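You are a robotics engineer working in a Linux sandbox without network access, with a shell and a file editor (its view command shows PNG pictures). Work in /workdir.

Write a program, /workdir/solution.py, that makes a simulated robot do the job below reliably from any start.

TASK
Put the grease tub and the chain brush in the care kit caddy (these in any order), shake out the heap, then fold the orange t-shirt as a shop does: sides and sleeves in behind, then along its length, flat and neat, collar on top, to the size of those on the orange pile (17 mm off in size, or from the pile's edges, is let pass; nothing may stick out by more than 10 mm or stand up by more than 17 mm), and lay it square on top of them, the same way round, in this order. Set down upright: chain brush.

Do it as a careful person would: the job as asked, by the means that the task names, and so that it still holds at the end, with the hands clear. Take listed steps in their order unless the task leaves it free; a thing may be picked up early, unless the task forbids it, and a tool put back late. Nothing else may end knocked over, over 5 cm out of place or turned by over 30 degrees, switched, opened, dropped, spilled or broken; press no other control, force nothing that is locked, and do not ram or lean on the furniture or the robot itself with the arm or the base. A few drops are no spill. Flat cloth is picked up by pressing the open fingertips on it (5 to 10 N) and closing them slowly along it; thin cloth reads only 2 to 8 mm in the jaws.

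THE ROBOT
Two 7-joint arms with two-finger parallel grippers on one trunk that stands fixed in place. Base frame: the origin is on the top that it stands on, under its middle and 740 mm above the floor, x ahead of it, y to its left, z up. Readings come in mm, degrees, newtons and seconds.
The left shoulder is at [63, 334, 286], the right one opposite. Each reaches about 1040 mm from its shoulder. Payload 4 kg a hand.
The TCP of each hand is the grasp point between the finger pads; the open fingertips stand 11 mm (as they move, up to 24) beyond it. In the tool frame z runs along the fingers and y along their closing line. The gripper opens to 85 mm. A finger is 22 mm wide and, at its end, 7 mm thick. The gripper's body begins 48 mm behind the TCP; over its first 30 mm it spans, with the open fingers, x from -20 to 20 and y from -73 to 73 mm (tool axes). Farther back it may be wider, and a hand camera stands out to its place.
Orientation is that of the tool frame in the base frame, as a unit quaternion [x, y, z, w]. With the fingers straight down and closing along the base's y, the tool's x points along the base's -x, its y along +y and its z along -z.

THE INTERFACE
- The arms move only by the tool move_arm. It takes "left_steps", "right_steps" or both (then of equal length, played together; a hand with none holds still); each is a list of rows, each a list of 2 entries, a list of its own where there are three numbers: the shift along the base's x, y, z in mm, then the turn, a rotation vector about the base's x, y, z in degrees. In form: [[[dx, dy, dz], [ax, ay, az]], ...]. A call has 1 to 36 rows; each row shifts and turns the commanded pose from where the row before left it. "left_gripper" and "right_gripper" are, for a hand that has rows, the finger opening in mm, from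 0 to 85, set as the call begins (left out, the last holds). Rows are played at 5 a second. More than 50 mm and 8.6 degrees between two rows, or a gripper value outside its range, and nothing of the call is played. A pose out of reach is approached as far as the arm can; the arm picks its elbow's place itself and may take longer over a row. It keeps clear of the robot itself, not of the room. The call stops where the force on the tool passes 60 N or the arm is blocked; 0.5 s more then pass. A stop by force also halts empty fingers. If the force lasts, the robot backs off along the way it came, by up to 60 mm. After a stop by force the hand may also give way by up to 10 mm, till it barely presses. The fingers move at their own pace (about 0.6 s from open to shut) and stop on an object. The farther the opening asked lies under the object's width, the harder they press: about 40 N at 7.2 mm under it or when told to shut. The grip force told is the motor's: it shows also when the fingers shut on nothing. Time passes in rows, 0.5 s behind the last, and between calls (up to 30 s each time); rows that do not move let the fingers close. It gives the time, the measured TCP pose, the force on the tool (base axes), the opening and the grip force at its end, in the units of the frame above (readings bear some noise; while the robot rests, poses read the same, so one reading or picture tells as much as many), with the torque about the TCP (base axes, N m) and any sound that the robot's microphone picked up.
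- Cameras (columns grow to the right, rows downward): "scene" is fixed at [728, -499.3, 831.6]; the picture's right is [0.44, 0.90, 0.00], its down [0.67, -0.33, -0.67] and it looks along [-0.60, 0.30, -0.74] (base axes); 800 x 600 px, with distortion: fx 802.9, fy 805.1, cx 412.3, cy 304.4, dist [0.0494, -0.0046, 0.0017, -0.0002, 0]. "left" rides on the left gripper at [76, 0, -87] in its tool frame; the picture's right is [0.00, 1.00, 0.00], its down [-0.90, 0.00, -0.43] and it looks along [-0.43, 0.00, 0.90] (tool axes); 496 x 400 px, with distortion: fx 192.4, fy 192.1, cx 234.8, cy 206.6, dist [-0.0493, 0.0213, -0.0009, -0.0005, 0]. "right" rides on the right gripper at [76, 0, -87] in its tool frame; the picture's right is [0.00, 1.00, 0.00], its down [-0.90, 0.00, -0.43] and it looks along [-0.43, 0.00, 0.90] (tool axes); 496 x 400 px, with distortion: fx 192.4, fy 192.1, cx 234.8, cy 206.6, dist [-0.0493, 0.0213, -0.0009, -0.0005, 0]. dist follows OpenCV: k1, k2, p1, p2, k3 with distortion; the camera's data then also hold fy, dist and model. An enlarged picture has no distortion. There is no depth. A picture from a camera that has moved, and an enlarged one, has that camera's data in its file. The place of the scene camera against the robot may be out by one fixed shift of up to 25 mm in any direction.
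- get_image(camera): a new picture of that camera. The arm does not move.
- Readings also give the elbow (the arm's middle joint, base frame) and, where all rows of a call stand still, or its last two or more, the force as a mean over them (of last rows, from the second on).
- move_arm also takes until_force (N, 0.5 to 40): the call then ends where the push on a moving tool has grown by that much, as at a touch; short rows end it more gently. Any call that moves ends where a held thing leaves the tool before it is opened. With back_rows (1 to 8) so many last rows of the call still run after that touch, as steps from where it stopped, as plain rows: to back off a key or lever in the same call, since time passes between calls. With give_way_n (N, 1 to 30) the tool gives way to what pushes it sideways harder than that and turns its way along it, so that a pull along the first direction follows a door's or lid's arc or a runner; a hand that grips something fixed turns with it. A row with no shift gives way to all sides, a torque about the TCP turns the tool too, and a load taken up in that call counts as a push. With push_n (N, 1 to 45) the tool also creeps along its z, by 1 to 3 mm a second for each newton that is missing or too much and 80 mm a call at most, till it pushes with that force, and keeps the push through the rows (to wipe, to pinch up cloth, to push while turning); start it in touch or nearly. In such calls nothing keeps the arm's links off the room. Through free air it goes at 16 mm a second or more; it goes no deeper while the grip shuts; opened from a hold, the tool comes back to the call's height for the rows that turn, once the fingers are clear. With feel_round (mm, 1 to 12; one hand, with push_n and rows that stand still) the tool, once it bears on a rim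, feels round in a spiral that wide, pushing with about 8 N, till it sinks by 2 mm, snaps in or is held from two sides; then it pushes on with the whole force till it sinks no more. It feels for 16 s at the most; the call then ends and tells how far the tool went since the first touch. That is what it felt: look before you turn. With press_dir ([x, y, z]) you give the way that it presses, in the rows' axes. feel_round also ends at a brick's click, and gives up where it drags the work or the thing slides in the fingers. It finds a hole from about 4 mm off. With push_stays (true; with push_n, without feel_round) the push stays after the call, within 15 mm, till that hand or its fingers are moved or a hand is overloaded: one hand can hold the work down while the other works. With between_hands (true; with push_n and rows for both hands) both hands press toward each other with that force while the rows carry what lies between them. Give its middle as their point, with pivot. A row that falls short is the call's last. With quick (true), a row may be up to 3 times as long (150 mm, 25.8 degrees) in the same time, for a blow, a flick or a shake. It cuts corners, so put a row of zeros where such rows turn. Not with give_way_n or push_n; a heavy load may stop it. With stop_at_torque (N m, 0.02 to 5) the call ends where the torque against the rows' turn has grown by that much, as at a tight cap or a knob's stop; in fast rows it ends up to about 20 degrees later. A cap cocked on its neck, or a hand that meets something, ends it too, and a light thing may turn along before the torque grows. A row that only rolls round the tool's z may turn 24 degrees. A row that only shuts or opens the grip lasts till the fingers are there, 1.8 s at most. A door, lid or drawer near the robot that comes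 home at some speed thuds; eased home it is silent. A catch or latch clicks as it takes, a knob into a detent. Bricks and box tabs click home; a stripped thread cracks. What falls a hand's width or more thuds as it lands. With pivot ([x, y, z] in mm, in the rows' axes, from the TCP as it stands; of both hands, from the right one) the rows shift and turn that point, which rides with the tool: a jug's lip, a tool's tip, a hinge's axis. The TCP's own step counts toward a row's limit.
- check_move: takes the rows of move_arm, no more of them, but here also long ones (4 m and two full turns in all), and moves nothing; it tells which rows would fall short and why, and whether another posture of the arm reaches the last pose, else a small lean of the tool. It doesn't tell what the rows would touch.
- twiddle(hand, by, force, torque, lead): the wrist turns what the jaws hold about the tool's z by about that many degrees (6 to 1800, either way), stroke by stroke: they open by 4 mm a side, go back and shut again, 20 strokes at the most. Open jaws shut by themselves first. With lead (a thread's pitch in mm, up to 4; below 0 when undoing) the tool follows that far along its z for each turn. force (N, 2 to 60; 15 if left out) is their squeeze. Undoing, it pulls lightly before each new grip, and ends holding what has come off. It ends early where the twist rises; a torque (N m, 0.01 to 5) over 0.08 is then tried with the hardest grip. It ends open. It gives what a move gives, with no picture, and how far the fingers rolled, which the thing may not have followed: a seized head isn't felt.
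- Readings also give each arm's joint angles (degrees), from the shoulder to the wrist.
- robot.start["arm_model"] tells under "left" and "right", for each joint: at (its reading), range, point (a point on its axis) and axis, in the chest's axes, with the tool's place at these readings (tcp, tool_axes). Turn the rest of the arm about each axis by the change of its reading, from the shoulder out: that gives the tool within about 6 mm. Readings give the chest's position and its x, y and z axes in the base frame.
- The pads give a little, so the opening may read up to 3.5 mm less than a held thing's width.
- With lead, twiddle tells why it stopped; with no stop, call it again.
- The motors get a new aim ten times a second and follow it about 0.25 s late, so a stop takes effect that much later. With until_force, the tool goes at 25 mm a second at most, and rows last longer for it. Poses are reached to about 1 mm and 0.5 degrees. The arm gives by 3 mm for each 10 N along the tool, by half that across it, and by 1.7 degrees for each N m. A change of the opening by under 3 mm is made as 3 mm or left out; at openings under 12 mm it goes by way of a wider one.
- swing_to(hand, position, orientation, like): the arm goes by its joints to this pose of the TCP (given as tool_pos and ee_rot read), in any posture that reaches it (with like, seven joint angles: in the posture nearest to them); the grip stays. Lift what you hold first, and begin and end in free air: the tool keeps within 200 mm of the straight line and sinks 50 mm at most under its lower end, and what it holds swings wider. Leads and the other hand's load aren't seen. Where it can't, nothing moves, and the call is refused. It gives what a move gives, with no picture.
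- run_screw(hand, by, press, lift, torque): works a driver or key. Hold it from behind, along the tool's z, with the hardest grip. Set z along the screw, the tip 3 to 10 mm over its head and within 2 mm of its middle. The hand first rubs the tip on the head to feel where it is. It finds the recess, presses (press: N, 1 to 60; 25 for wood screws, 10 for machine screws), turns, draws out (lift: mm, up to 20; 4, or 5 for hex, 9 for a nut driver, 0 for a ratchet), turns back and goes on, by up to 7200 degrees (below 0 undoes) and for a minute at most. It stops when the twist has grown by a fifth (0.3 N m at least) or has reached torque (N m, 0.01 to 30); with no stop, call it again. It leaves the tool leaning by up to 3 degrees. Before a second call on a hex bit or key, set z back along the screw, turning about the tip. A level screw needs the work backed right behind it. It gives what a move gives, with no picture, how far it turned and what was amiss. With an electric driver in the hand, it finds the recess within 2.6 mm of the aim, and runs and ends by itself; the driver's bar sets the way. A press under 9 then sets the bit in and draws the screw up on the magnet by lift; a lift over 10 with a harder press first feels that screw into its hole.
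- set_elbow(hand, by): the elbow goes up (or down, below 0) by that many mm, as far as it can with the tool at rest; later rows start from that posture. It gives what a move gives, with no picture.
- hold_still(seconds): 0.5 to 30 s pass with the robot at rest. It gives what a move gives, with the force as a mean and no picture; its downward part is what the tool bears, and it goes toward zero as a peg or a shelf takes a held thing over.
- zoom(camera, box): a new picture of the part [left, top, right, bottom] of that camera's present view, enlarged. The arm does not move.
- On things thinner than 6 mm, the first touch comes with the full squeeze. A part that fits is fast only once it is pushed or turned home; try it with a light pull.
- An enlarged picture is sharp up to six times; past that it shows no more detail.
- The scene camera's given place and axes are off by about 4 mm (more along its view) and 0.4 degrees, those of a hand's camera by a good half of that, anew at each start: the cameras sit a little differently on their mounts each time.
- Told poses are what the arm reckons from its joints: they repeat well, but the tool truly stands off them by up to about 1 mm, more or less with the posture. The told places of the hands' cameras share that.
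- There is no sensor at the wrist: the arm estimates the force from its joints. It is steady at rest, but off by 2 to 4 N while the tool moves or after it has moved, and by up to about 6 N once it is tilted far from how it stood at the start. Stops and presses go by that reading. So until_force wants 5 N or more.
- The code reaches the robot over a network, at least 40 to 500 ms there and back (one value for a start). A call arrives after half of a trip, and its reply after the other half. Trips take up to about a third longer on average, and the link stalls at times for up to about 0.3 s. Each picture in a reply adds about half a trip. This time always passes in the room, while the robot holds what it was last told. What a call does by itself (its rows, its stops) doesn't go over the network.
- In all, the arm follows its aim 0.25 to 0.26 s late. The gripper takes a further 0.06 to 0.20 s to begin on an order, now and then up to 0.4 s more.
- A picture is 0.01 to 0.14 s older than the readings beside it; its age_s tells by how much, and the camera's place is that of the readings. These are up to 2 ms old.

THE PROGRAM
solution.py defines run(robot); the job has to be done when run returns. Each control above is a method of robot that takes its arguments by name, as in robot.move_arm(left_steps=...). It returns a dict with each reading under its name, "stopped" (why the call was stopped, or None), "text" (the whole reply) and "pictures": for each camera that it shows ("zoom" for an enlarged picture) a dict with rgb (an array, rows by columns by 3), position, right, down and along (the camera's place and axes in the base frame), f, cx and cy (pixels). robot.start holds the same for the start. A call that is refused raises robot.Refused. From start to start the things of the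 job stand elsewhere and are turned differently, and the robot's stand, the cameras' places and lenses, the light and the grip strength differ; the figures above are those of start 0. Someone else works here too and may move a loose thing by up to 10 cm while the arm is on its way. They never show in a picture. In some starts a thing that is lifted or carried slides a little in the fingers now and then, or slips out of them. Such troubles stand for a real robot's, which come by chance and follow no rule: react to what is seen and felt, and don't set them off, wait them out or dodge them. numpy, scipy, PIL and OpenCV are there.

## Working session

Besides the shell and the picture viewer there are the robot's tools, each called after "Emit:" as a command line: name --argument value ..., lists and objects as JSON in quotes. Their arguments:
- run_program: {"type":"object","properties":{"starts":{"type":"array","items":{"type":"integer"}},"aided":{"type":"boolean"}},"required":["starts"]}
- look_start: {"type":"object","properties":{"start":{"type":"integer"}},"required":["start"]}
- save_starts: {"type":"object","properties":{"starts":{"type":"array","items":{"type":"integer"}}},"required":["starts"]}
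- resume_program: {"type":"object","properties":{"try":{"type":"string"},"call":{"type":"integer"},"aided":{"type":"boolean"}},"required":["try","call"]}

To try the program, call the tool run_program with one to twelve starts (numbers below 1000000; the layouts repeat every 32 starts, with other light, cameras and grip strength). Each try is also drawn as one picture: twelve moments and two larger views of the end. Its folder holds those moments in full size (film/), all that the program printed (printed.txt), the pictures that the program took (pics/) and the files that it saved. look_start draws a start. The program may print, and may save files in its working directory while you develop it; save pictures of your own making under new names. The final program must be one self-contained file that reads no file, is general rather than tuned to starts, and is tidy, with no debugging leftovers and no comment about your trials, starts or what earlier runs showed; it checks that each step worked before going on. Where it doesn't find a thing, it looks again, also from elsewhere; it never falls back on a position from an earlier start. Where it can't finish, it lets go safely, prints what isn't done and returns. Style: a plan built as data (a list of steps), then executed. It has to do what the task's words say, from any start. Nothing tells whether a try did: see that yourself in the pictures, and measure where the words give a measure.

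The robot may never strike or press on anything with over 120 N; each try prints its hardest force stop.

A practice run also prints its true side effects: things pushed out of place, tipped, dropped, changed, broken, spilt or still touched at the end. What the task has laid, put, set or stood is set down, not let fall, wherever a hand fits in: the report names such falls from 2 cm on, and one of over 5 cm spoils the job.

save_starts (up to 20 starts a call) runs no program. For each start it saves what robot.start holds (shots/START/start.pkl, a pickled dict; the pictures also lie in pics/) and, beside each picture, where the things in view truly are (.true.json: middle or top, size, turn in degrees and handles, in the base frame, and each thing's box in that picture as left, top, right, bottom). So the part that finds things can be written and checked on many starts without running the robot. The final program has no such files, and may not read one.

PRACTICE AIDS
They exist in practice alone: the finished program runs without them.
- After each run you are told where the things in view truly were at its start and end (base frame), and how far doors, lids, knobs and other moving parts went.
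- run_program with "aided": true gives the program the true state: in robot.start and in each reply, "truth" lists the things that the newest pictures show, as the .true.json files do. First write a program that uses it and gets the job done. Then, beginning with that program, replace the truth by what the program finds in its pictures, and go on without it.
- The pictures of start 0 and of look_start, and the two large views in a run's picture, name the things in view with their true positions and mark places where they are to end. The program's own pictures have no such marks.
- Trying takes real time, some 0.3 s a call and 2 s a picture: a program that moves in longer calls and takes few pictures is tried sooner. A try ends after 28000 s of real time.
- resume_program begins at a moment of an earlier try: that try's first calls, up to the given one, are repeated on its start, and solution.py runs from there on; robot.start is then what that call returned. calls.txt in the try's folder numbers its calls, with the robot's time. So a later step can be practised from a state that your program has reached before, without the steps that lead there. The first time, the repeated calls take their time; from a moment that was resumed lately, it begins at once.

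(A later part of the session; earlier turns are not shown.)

View /workdir/v/a.png

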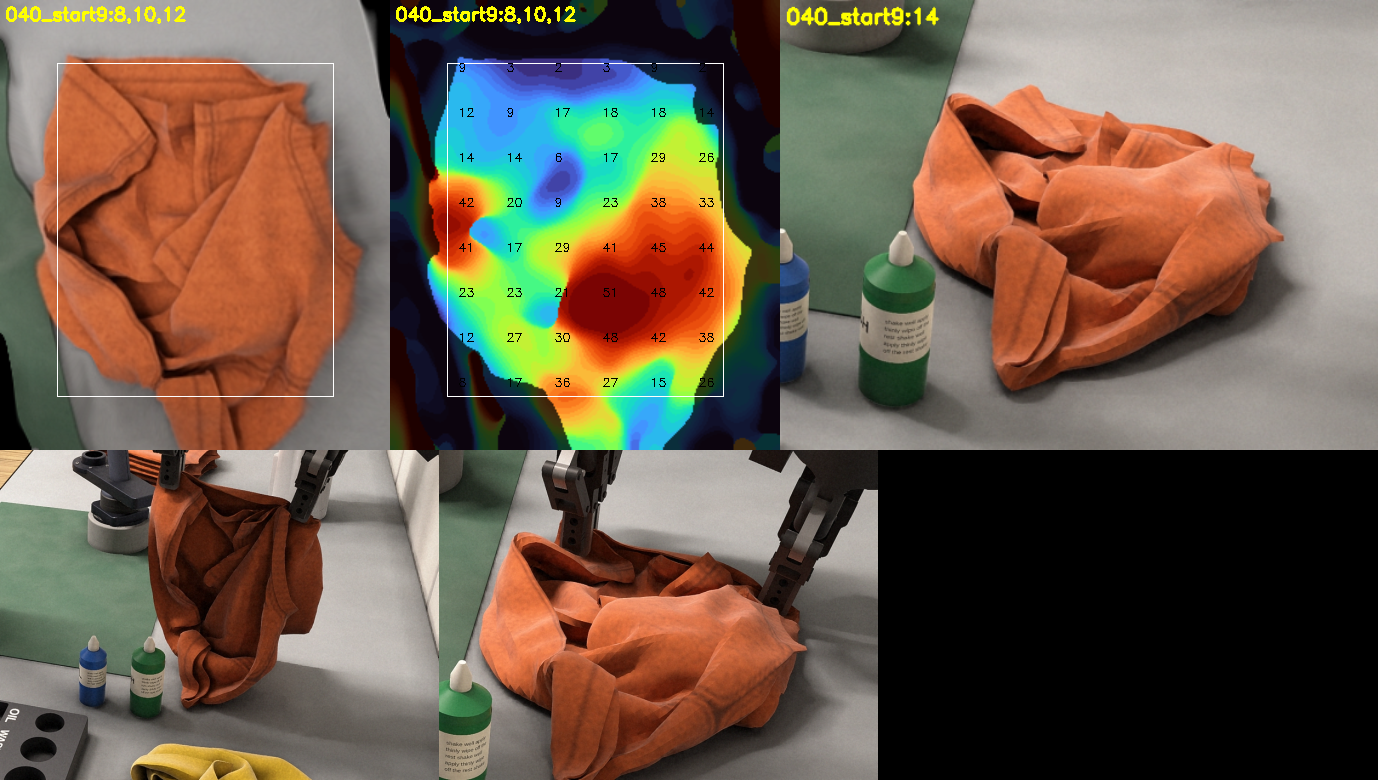

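```bash
cd /workdir && wc -l src/*.py && cat build.sh && cat src/a_geometry.py src/b_arms.py
```

```text
  226 src/a_geometry.py
  233 src/b_arms.py
  155 src/c_vision.py
   96 src/d_handling.py
   49 src/e_shirt.py
  222 src/f_kit.py
  130 src/g_spread.py
   68 src/h_fold.py
  112 src/i_pile.py
   49 src/y_plan.py
   80 src/z_dev.py
 1420 total
#!/bin/bash
cd /workdir; cat src/[a-y]_*.py src/z_dev.py "$@" > solution.py; python3 -c "import ast;ast.parse(open('solution.py').read())"; date
import cv2
import numpy as np
from scipy import ndimage
from scipy.optimize import least_squares
from scipy.spatial.transform import Rotation

# ---------------------------------------------------------------------------------------------
# Geometry. Work is done in the bench frame: u along the wall, v toward the wall, z up (mm).
# A hand's pose is [u, v, z, yaw, lean u, lean v]: the place of its shut fingertips, the direction
# of its camera's side, and the tilt (degrees) toward which its fingers point.
# ---------------------------------------------------------------------------------------------
BENCH = Rotation.from_euler("z", -45, degrees=True).as_matrix()
WALL = 450.0
HANDS = ("left", "right")
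FOOT = {"left": (BENCH.T @ [60, 330, 0])[:2], "right": (BENCH.T @ [60, -330, 0])[:2]}
SHOULDER_Z, UPPER_ARM, FOREARM, WRIST_TO_TIP, TCP_TO_TIP = 286.0, 421.0, 314.0, 334.0, 24.0
POST = np.array([[0, 0, 0, 0, 0, 35, 48], [-78, -78, 118, 44, 44, 102, 30], [-6, -6, 120, -150, -150, 940, 20]], float)


class Trouble(Exception):
    """A step did not go as planned."""


def other(hand):
    return "right" if hand == "left" else "left"


def norm(a):
    return np.linalg.norm(a, axis=-1)


def unit(a):
    a = np.asarray(a, float)
    return a / np.maximum(norm(a), 1e-9)[..., None]


def heading(d):
    return np.degrees(np.arctan2(d[1], d[0]))


def toward(angle):
    return np.array([np.cos(np.radians(angle)), np.sin(np.radians(angle))])


def left_of(d):
    return np.array([-d[1], d[0]])


def wrap(angle):
    return (angle + 180) % 360 - 180


def moved(q, by=(0, 0), up=0.0):
    shifted = np.array(q, float)
    shifted[:3] += [by[0], by[1], up]
    return shifted


def tool_axes(q):
    """The tool's axes (as columns) in the bench frame, for one pose or many."""
    q = np.asarray(q, float)
    zero = np.zeros_like(q[..., 0])
    tilt = Rotation.from_rotvec(np.stack([q[..., 5], -q[..., 4], zero], -1), degrees=True)
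    turn = Rotation.from_rotvec(np.stack([zero, zero, q[..., 3]], -1), degrees=True)
    return (tilt * turn).as_matrix() * [1, -1, -1]


def pose_from_reading(position, quaternion):
    axes = BENCH.T @ Rotation.from_quat(quaternion).as_matrix()
    lean = unit(axes[:2, 2]) * np.degrees(np.arccos(np.clip(-axes[2, 2], -1, 1)))
    upright = Rotation.from_rotvec([-lean[1], lean[0], 0], degrees=True).as_matrix() @ axes
    return np.array([*(BENCH.T @ position + TCP_TO_TIP * axes[:, 2]), heading(upright[:, 0]), *lean])


def in_range(hand, xy, yaw):
    """The same direction, counted so that the wrist's end stop is not crossed."""
    outward = heading(np.asarray(xy[:2]) - FOOT[hand])
    return outward + wrap(yaw - outward)


def upright_rod(xy, height, radius):
    """An obstacle, given like all others by two ends and a radius."""
    return [xy[0], xy[1], 0, xy[0], xy[1], max(height - 0.6 * radius, 1), radius]


class Chain:
    """An arm's joints: tells how the elbow will swing while the tool follows a path."""

    def __init__(self, hand, model):
        chest = np.array([0, 0, SHOULDER_Z])
        self.hand = hand
        self.zero = np.array(model["at"])
        self.points = (np.array(model["point"]) + chest) @ BENCH
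        self.axes = unit(model["axis"]) @ BENCH
        self.tool = BENCH.T @ np.array(model["tool_axes"]).T
        self.tip = (np.array(model["tcp"]) + chest) @ BENCH + TCP_TO_TIP * self.tool[:, 2]

    def place(self, joints):
        turns = Rotation.from_rotvec(self.axes * (joints - self.zero)[:, None], degrees=True).as_matrix()
        turned, shift, points, axes = np.eye(3), np.zeros(3), [], []
        for point, axis, turn in zip(self.points, self.axes, turns):
            points.append(turned @ point + shift)
            axes.append(turned @ axis)
            shift = shift + turned @ (point - turn @ point)
            turned = turned @ turn
        return turned @ self.tip + shift, turned @ self.tool, np.array(points), np.array(axes)

    def swivel(self, joints):
        """The elbow's angle from upright, about the line from the shoulder to the wrist."""
        points = self.place(joints)[2]
        line, elbow = unit(points[5] - points[1]), points[3] - points[1]
        upward = unit([0, 0, 1] - line * line[2])
        return np.arctan2(elbow @ np.cross(upward, line), elbow @ upward)

    def jacobian(self, joints):
        tip, _, points, axes = self.place(joints)
        return np.vstack([np.cross(axes, tip - points).T / 1000, axes.T])

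    def nearer(self, joints, q, free=1.0):
        """Joint angles that bring the tool nearer to a pose, with the least change."""
        tip, tool = self.place(joints)[:2]
        jacobian = self.jacobian(joints) * free
        error = [*(q[:3] - tip) / 1000, *Rotation.from_matrix(tool_axes(q) @ tool.T).as_rotvec()]
        return joints + np.degrees(jacobian.T @ np.linalg.solve(jacobian @ jacobian.T + 1e-5 * np.eye(6), error))

    def follow(self, joints, start, poses):
        """The joint angles at each pose of a path."""
        result = []
        for before, after in zip([start, *poses], poses):
            for q in np.linspace(before, after, 4)[1:]:
                joints = self.nearer(joints, q)
            result.append(joints)
        return np.array(result)

    def posture(self, q, swivel=0.0):
        """The joint angles for a pose, with the elbow so many degrees to the side of the arm's line."""
        wrist = q[:3] - WRIST_TO_TIP * tool_axes(q)[:, 2] - [*FOOT[self.hand], SHOULDER_Z]
        span, outward, sense = norm(wrist), heading(wrist), -1 if self.hand == "left" else 1
        bend = np.degrees(np.arccos(np.clip((span ** 2 - UPPER_ARM ** 2 - FOREARM ** 2) / (2 * UPPER_ARM * FOREARM), -1, 1)))
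        lift = np.degrees(np.arccos(wrist[2] / span)) - heading([UPPER_ARM, 0] + FOREARM * toward(bend))
        turn = sense * (outward - 45)
        reached = np.clip(turn, -165, 165)
        joints = np.array([reached, lift, reached - turn, bend, 0, 180 - lift - bend, sense * (q[3] - outward)])
        for _ in range(5):
            joints = self.nearer(joints, q, np.arange(7) != 2)
        for _ in range(40):
            lack = np.radians(swivel) - self.swivel(joints)
            if abs(lack) < 0.01:
                break
            idle = np.linalg.svd(self.jacobian(joints))[2][-1]
            rate = self.swivel(joints + idle) - self.swivel(joints)
            joints = self.nearer(joints + np.clip(lack / rate, -8, 8) * idle, q)
        return self.nearer(joints, q)


def hand_balls(opening):
    """Balls [x, y, z, radius] that cover a hand, in tool axes from its fingertips."""
    half = opening / 2
    balls = [[x, side * y, z, radius] for side in (1, -1) for x, y, z, radius in
             ((6, half + 3, -6, 6), (-6, half + 3, -6, 6), (0, half + 3, -24, 12), (0, half + 10, -46, 17))]
    balls += [[0, side * (0.3 * half + 40), -86, 21] for side in (1, -1)]
    balls += [[0, 0, -99, 40], [0, 0, -144, 45], [0, 0, -199, 45], [0, 0, -264, 45], [0, 0, -334, 58],
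              [76, 0, -121, 20], [65, 28, -194, 24], [65, -28, -194, 24], [-52, 0, -134, 24]]
    return np.array(balls, float)


def arm_balls(hand, q, opening, swivel):
    """Balls [poses, balls, 4] that cover hand and arm, and the room that the joints have left."""
    q = np.atleast_2d(q)
    axes, own = tool_axes(q), hand_balls(opening)
    centres = q[:, None, :3] + np.einsum("nij,bj->nbi", axes, own[:, :3])
    shoulder = np.array([*FOOT[hand], SHOULDER_Z])
    wrist = q[:, :3] - WRIST_TO_TIP * axes[:, :, 2]
    span, line = norm(wrist - shoulder), unit(wrist - shoulder)
    along = np.clip((UPPER_ARM ** 2 - FOREARM ** 2 + span ** 2) / (2 * span), 0, UPPER_ARM)
    upward = unit([0, 0, 1] - line * line[:, 2:])
    swivel = np.reshape(swivel, (-1, 1))
    outward = np.cos(swivel) * upward + np.sin(swivel) * np.cross(upward, line)
    elbow = shoulder + line * along[:, None] + outward * np.sqrt(UPPER_ARM ** 2 - along ** 2)[:, None]
    share = np.array([0.25, 0.5, 0.75, 1.0])[None, :, None]
    forearm = wrist[:, None] + share * (elbow - wrist)[:, None]
    upper = shoulder + (share - 0.25) * (elbow - shoulder)[:, None]
    centres = np.concatenate([centres, forearm, upper], 1)
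    radii = np.broadcast_to(np.concatenate([own[:, 3], [45, 45, 48, 64, 66, 50, 50, 52]])[:, None], (*centres.shape[:2], 1))
    bend = np.degrees(np.arccos(np.clip(np.sum(unit(wrist - elbow) * axes[:, :, 2], 1), -1, 1)))
    offset = wrist[:, :2] - FOOT[hand]
    twist = np.abs(q[:, 3] - heading(offset.T))
    slack = np.min([span - 238, 732 - span, norm(offset) - 130, 3 * (117 - bend), 3 * (175 - twist)], 0)
    return np.concatenate([centres, radii], 2), slack


def gap_to_rods(balls, rods):
    gap = np.full(len(balls), np.inf)
    for rod in rods:
        offset, along = balls[..., :3] - rod[:3], rod[3:6] - rod[:3]
        nearest = np.clip(offset @ along / (along @ along), 0, 1)[..., None] * along
        gap = np.minimum(gap, (norm(offset - nearest) - balls[..., 3]).min(1) - rod[6])
    return gap


def gap_between(balls, others):
    a, b = balls[..., :3], others[..., :3]
    squares = np.sum(a * a, -1)[..., None] + np.sum(b * b, -1)[..., None, :] - 2 * a @ np.swapaxes(b, -1, -2)
    return (np.sqrt(np.maximum(squares, 0)) - balls[..., 3:] - others[..., None, :, 3]).min((-1, -2))


def clearances(hand, q, opening, swivel, things, other_arm):
    """How far each pose keeps the arm from its limits and from all that it could touch."""
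    balls, slack = arm_balls(hand, q, opening, swivel)
    gripper = balls[:, :len(hand_balls(opening))]
    column = np.array([upright_rod(FOOT[hand], 290, 50)])
    return {"joints": slack,
            "wall": (WALL - balls[..., 1] - balls[..., 3]).min(1),
            "bench": (gripper[:, 8:, 2] - gripper[:, 8:, 3]).min(1),
            "post": gap_to_rods(balls, POST),
            "itself": np.minimum(gap_to_rods(gripper, column), gap_between(gripper, balls[:, -4:])),
            "things": gap_to_rods(gripper, things),
            "other arm": gap_between(balls, other_arm)}


def block_rods(centre, angle, size, height):
    """Rods that fill a flat block whose length points along the angle."""
    along, radius = toward(angle), height / 2
    ends = [centre + side * (size[1] / 2 - 0.6 * radius) * along for side in (1, -1)]
    offsets = np.linspace(-1, 1, 5) * (size[0] / 2 - 0.6 * radius)
    return [[*(ends[0] + k * left_of(along)), radius, *(ends[1] + k * left_of(along)), radius, radius + 3] for k in offsets]


# ---------------------------------------------------------------------------------------------
# Motion. A stop is [u, v, z, yaw]; the lean that keeps the arm clear is worked out here.
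# ---------------------------------------------------------------------------------------------
LEANS = np.array([[0.0, 0.0]] + [tilt * toward(a) for tilt in (4, 8, 13, 18, 24, 30, 37, 45, 54)
                                 for a in np.arange(0, 360, 15 if tilt > 10 else 30)])
LEAN_CHANGE = norm(LEANS[:, None] - LEANS)
MARGINS = {"joints": 24, "wall": 11, "bench": 14, "post": 15, "itself": 24, "things": 12, "other arm": 20}
STEP, TURN, SWIVEL_PLAY = 46.0, 8.4, 12.0


def with_leans(stop):
    return np.column_stack([np.tile(stop[:4], (len(LEANS), 1)), LEANS])


class Arms:
    """Moves both hands and keeps the newest readings."""

    def __init__(self, robot):
        self.robot = robot
        self.reading = dict(robot.start)
        self.chain = {hand: Chain(hand, robot.start["arm_model"][hand]) for hand in HANDS}
        self.things = np.zeros((0, 7))
        self.aim = {}
        for hand in HANDS:
            q = self.measured(hand)
            expected = heading(q[:2] - FOOT[hand]) + self.joints(hand)[6] * (-1 if hand == "left" else 1)
            q[3] = expected + wrap(q[3] - expected)
            self.aim[hand] = q

    def measured(self, hand):
        q = pose_from_reading(self.reading[hand + "_tool_pos"], self.reading[hand + "_ee_rot"])
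        if hand in self.aim:
            q[3] = self.aim[hand][3] + wrap(q[3] - self.aim[hand][3])
        return q

    def joints(self, hand):
        return np.array(self.reading[hand + "_joint angles"], float)

    def gap(self, hand):
        return self.reading[hand + "_finger_gap"]

    def force(self, hand):
        return BENCH.T @ self.reading[hand + "_force"]

    def plan(self, stops, opening=None, level=False, spacing=2 * STEP, elbows=None):
        """Poses through the stops, with the least lean that keeps both arms clear. With level, the
        last pose has both fingertips at one height. elbows gives the swivel that will be set."""
        count = max(len(places) for places in stops.values())
        paths = {hand: [self.aim[hand][:4]] for hand in HANDS}
        for i in range(count):
            goals = {hand: stops[hand][min(i, len(stops[hand]) - 1)] if hand in stops else paths[hand][0] for hand in HANDS}
            moves = [np.array(goals[hand], float) - paths[hand][-1] for hand in HANDS]
            parts = int(np.ceil(max(max(norm(d[:3]) / spacing, abs(d[3]) / (3.8 * TURN), 1) for d in moves)))
            for hand in HANDS:
                paths[hand] += list(np.linspace(paths[hand][-1], goals[hand], parts + 1)[1:])
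        count = len(paths["left"]) - 1
        poses = {hand: np.column_stack([paths[hand][1:], np.tile(self.aim[hand][4:] * (hand not in stops), (count, 1))])
                 for hand in HANDS}
        swivel = {hand: np.full(count, self.chain[hand].swivel(self.joints(hand))) for hand in HANDS}
        width = {hand: max(self.gap(hand), (opening or 0) * (hand in stops)) for hand in HANDS}
        if elbows:
            swivel.update({hand: np.radians(elbows(hand, poses[hand])) for hand in stops})
        for _ in range(2):
            for hand in stops:
                neighbour = arm_balls(other(hand), poses[other(hand)], width[other(hand)], swivel[other(hand)])[0]
                poses[hand] = self.lean_along(hand, poses[hand], width[hand], swivel[hand], neighbour, level)
                if not elbows:
                    swivel[hand] = self.drift(hand, poses[hand])
        return {hand: poses[hand] for hand in stops}

    def drift(self, hand, poses):
        """The swivel that the elbow will take by itself at each pose of a path."""
        chain = self.chain[hand]
        return np.array([chain.swivel(angles) for angles in chain.follow(self.joints(hand), self.aim[hand], poses)])

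    def strain(self, hand, poses, opening, swivel, neighbour):
        """What speaks against each of some poses: its lean, and all that it comes too near to."""
        room = clearances(hand, poses, opening, swivel, self.things, neighbour)
        lack = np.array([np.maximum(1 - room[name] / margin, 0) for name, margin in MARGINS.items()])
        return 0.5 * norm(poses[:, 4:]) + np.sum(15 * lack + 70 * lack ** 2, 0)

    def other_arm(self, hand):
        hand = other(hand)
        return arm_balls(hand, self.aim[hand], self.gap(hand), self.chain[hand].swivel(self.joints(hand)))[0][0]

    def lean_along(self, hand, poses, opening, swivel, neighbour, level):
        """The cheapest sequence of leans along a path."""
        change = 0.4 * LEAN_CHANGE + 0.02 * LEAN_CHANGE ** 2
        first = norm(LEANS - self.aim[hand][4:])
        total, choices = 0.4 * first + 0.02 * first ** 2, []
        for i, q in enumerate(poses):
            cost = self.strain(hand, with_leans(q), opening, swivel[i], neighbour[i])
            if level and i == len(poses) - 1:
                cost += 2.5 * np.abs(LEANS @ left_of(toward(q[3]))) + 0.5 * norm(LEANS)
            if i:
                choices.append(np.argmin(total + change, 1))
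                total = np.min(total + change, 1)
            total = total + cost
        picked = [np.argmin(total)]
        for choice in reversed(choices):
            picked.append(choice[picked[-1]])
        return np.column_stack([poses[:, :4], LEANS[picked[::-1]]])

    def sound_part(self, paths):
        """How many poses of the paths can be followed before an elbow has strayed too far."""
        count = len(next(iter(paths.values())))
        for hand, poses in paths.items():
            swivel = self.drift(hand, poses)
            room = [clearances(hand, poses, 0, angle, self.things, self.other_arm(hand)) for angle in (swivel, 0)]
            strays = np.abs(swivel) > np.radians(35)
            for name in ("wall", "post"):
                strays |= room[0][name] < np.minimum(room[1][name] - 7, 14)
            count = min([count, *np.nonzero(strays)[0]])
        return count

    def travel(self, stops, step=STEP, grip=None):
        """Takes one hand or both through their stops, and sets the elbows right where they stray."""
        stops = {hand: np.atleast_2d(np.array(places, float)) for hand, places in stops.items()}
        paths = self.plan(stops, grip, spacing=2 * step)
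        count = self.sound_part(paths)
        while count < len(next(iter(paths.values()))):
            if count:
                self.go({hand: path[:count] for hand, path in paths.items()}, step=step, grip=grip)
            for hand in paths:
                self.untwist(hand, 3)
            paths = self.plan({hand: path[count:, :4] for hand, path in paths.items()}, grip, spacing=2.1 * step)
            count = max(self.sound_part(paths), 1)
        self.go(paths, step=step, grip=grip)

    def steer(self, stops, elbows, step=STEP, spacing=45):
        """Takes the hands through their stops, and keeps each elbow's swivel just under what a function tells."""
        paths = self.plan(stops, spacing=spacing, elbows=elbows)
        while len(next(iter(paths.values()))):
            count = 36
            for hand, path in paths.items():
                wanted = elbows(hand, path) - SWIVEL_PLAY
                if np.any(np.abs(np.degrees(self.drift(hand, path[:2])) - wanted[:2]) > SWIVEL_PLAY):
                    self.set_elbow(hand, wanted[:2].mean())
                strays = np.abs(np.degrees(self.drift(hand, path)) - wanted) > SWIVEL_PLAY
                count = max(min([count, *np.nonzero(strays)[0]]), 2)
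            self.go({hand: path[:count] for hand, path in paths.items()}, step=step)
            paths = {hand: path[count:] for hand, path in paths.items()}

    def set_elbow(self, hand, swivel):
        """Raises or lowers an elbow to a swivel, with the tool at rest."""
        chain = self.chain[hand]
        now, then = (chain.place(joints)[2][3, 2] for joints in (self.joints(hand), chain.posture(self.aim[hand], swivel)))
        joints = self.joints(hand) #DEV
        reply = self.robot.set_elbow(hand=hand, by=float(then - now + 10 * np.sign(then - now)))
        self.reading.update(reply)
        DEV["calls"] = DEV.get("calls", 0) + 1; log("#%d elbow" % DEV["calls"], hand, "by %.0f" % (then - now), "sw %.0f -> %.0f want %.0f" % (np.degrees(chain.swivel(joints)), np.degrees(chain.swivel(self.joints(hand))), swivel), self.joints(hand).round(), self.reading["time_s"], np.round(self.measured(hand) - self.aim[hand], 1), reply["stopped"] or "", [l for l in reply["text"].split("\n") if not l.startswith(("left_", "right_", "time_s", "chest", "left joints", "right joints"))]) #DEV
        if reply["stopped"]:
            raise Trouble(reply["stopped"])

    def cut(self, paths, step):
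        """Cuts the hands' paths into poses that lie one row apart."""
        poses = {hand: [self.aim[hand].copy()] for hand in paths}
        for hand in paths:
            if self.aim[hand][2] > 30 and not 0.5 < self.gap(hand) < 15:
                poses[hand][0][:3] += np.clip(self.measured(hand)[:3] - self.aim[hand][:3], -1.5, 1.5)
        for i in range(max(len(path) for path in paths.values())):
            goals = {hand: path[min(i, len(path) - 1)] for hand, path in paths.items()}
            length = step[i] if np.ndim(step) else step
            moves = [goals[hand] - poses[hand][-1] for hand in paths]
            count = max(max(norm(d[:3]) / length, 1.02 * norm(d[3:]) / TURN, 1) for d in moves)
            for hand in paths:
                poses[hand] += list(np.linspace(poses[hand][-1], goals[hand], int(np.ceil(count - 0.01)) + 1)[1:])
        return {hand: np.array(chain) for hand, chain in poses.items()}

    def go(self, paths, step=STEP, grip=None, **options):
        """Takes the hands through their poses together. Tells whether a touch ended the move."""
        chains = self.cut({hand: np.atleast_2d(path) for hand, path in paths.items()}, step)
        count = len(next(iter(chains.values()))) - 1
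        for first in range(0, count, 36):
            call = dict(options)
            for hand, chain in chains.items():
                part = chain[first:first + 37]
                axes = tool_axes(part)
                shifts = np.diff(part[:, :3] - TCP_TO_TIP * axes[:, :, 2], axis=0) @ BENCH.T
                turns = Rotation.from_matrix(BENCH @ axes[1:] @ np.swapaxes(BENCH @ axes[:-1], 1, 2))
                call[hand + "_steps"] = np.stack([shifts, turns.as_rotvec(degrees=True)], 1).tolist()
                if grip is not None:
                    call[hand + "_gripper"] = float(grip)
                self.aim[hand] = part[-1].copy()
            before = {h: self.joints(h) for h in HANDS} #DEV
            reply = self.robot.move_arm(**call)
            self.reading.update(reply)
            trace_move(self, chains, first, reply, before, options) #DEV
            short = "out of reach" in reply["text"] and any(
                norm(self.measured(hand)[:3] - self.aim[hand][:3]) > 8 for hand in chains)
            if reply["stopped"] or short or "push_n" in options:
                for hand in chains:
                    self.aim[hand] = self.measured(hand)
                    self.aim[hand][2] -= 0.3 * max(self.force(hand)[2], 0)
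            if reply["stopped"] and "as much as was asked" in reply["stopped"]:
                return True
            if reply["stopped"] and "left the tool" in reply["stopped"] and all(self.gap(hand) > 20 for hand in chains):
                rest = {hand: chain[np.argmin(norm(chain[:, :3] - self.aim[hand][:3])) + 1:] for hand, chain in chains.items()}
                return self.go({hand: [*part, chains[hand][-1]] for hand, part in rest.items()}, **options)
            if reply["stopped"] or short:
                raise Trouble(reply["stopped"] or "a pose was out of reach")
        return False

    def grip(self, hands, opening, rows=2, **options):
        self.go({hand: [self.aim[hand]] * rows for hand in hands}, grip=opening, **options)

    def swing(self, hand, q, swivel=0.0):
        """Moves an arm by its joints to a pose in free air, and sets its elbow."""
        axes = BENCH @ tool_axes(q)
        joints = self.joints(hand) #DEV
        reply = self.robot.swing_to(hand=hand, position=(BENCH @ q[:3] - TCP_TO_TIP * axes[:, 2]).tolist(),
                                    orientation=Rotation.from_matrix(axes).as_quat().tolist(),
                                    like=self.chain[hand].posture(q, swivel).tolist())
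        self.reading.update(reply)
        self.aim[hand] = np.array(q, float)
        DEV["calls"] = DEV.get("calls", 0) + 1; log("#%d swing" % DEV["calls"], hand, joints.round(), self.joints(hand).round(), self.reading["time_s"], np.round(self.measured(hand) - q, 1), reply["stopped"] or "", "gap", self.gap(hand)) #DEV
        self.aim[hand] = self.measured(hand)
        if reply["stopped"]:
            raise Trouble(reply["stopped"])

    def untwist(self, hand, limit=15):
        if abs(np.degrees(self.chain[hand].swivel(self.joints(hand)))) > limit or abs(self.joints(hand)[2]) > 2 * limit:
            self.swing(hand, self.aim[hand])

    def look(self, camera, box=None):
        if box is None:
            reply = self.robot.get_image(camera=camera)
        else:
            reply = self.robot.zoom(camera=camera, box=[int(round(side)) for side in box])
        trace_picture(self, camera, box, reply) #DEV
        return View(reply["pictures"][camera if box is None else "zoom"])
```

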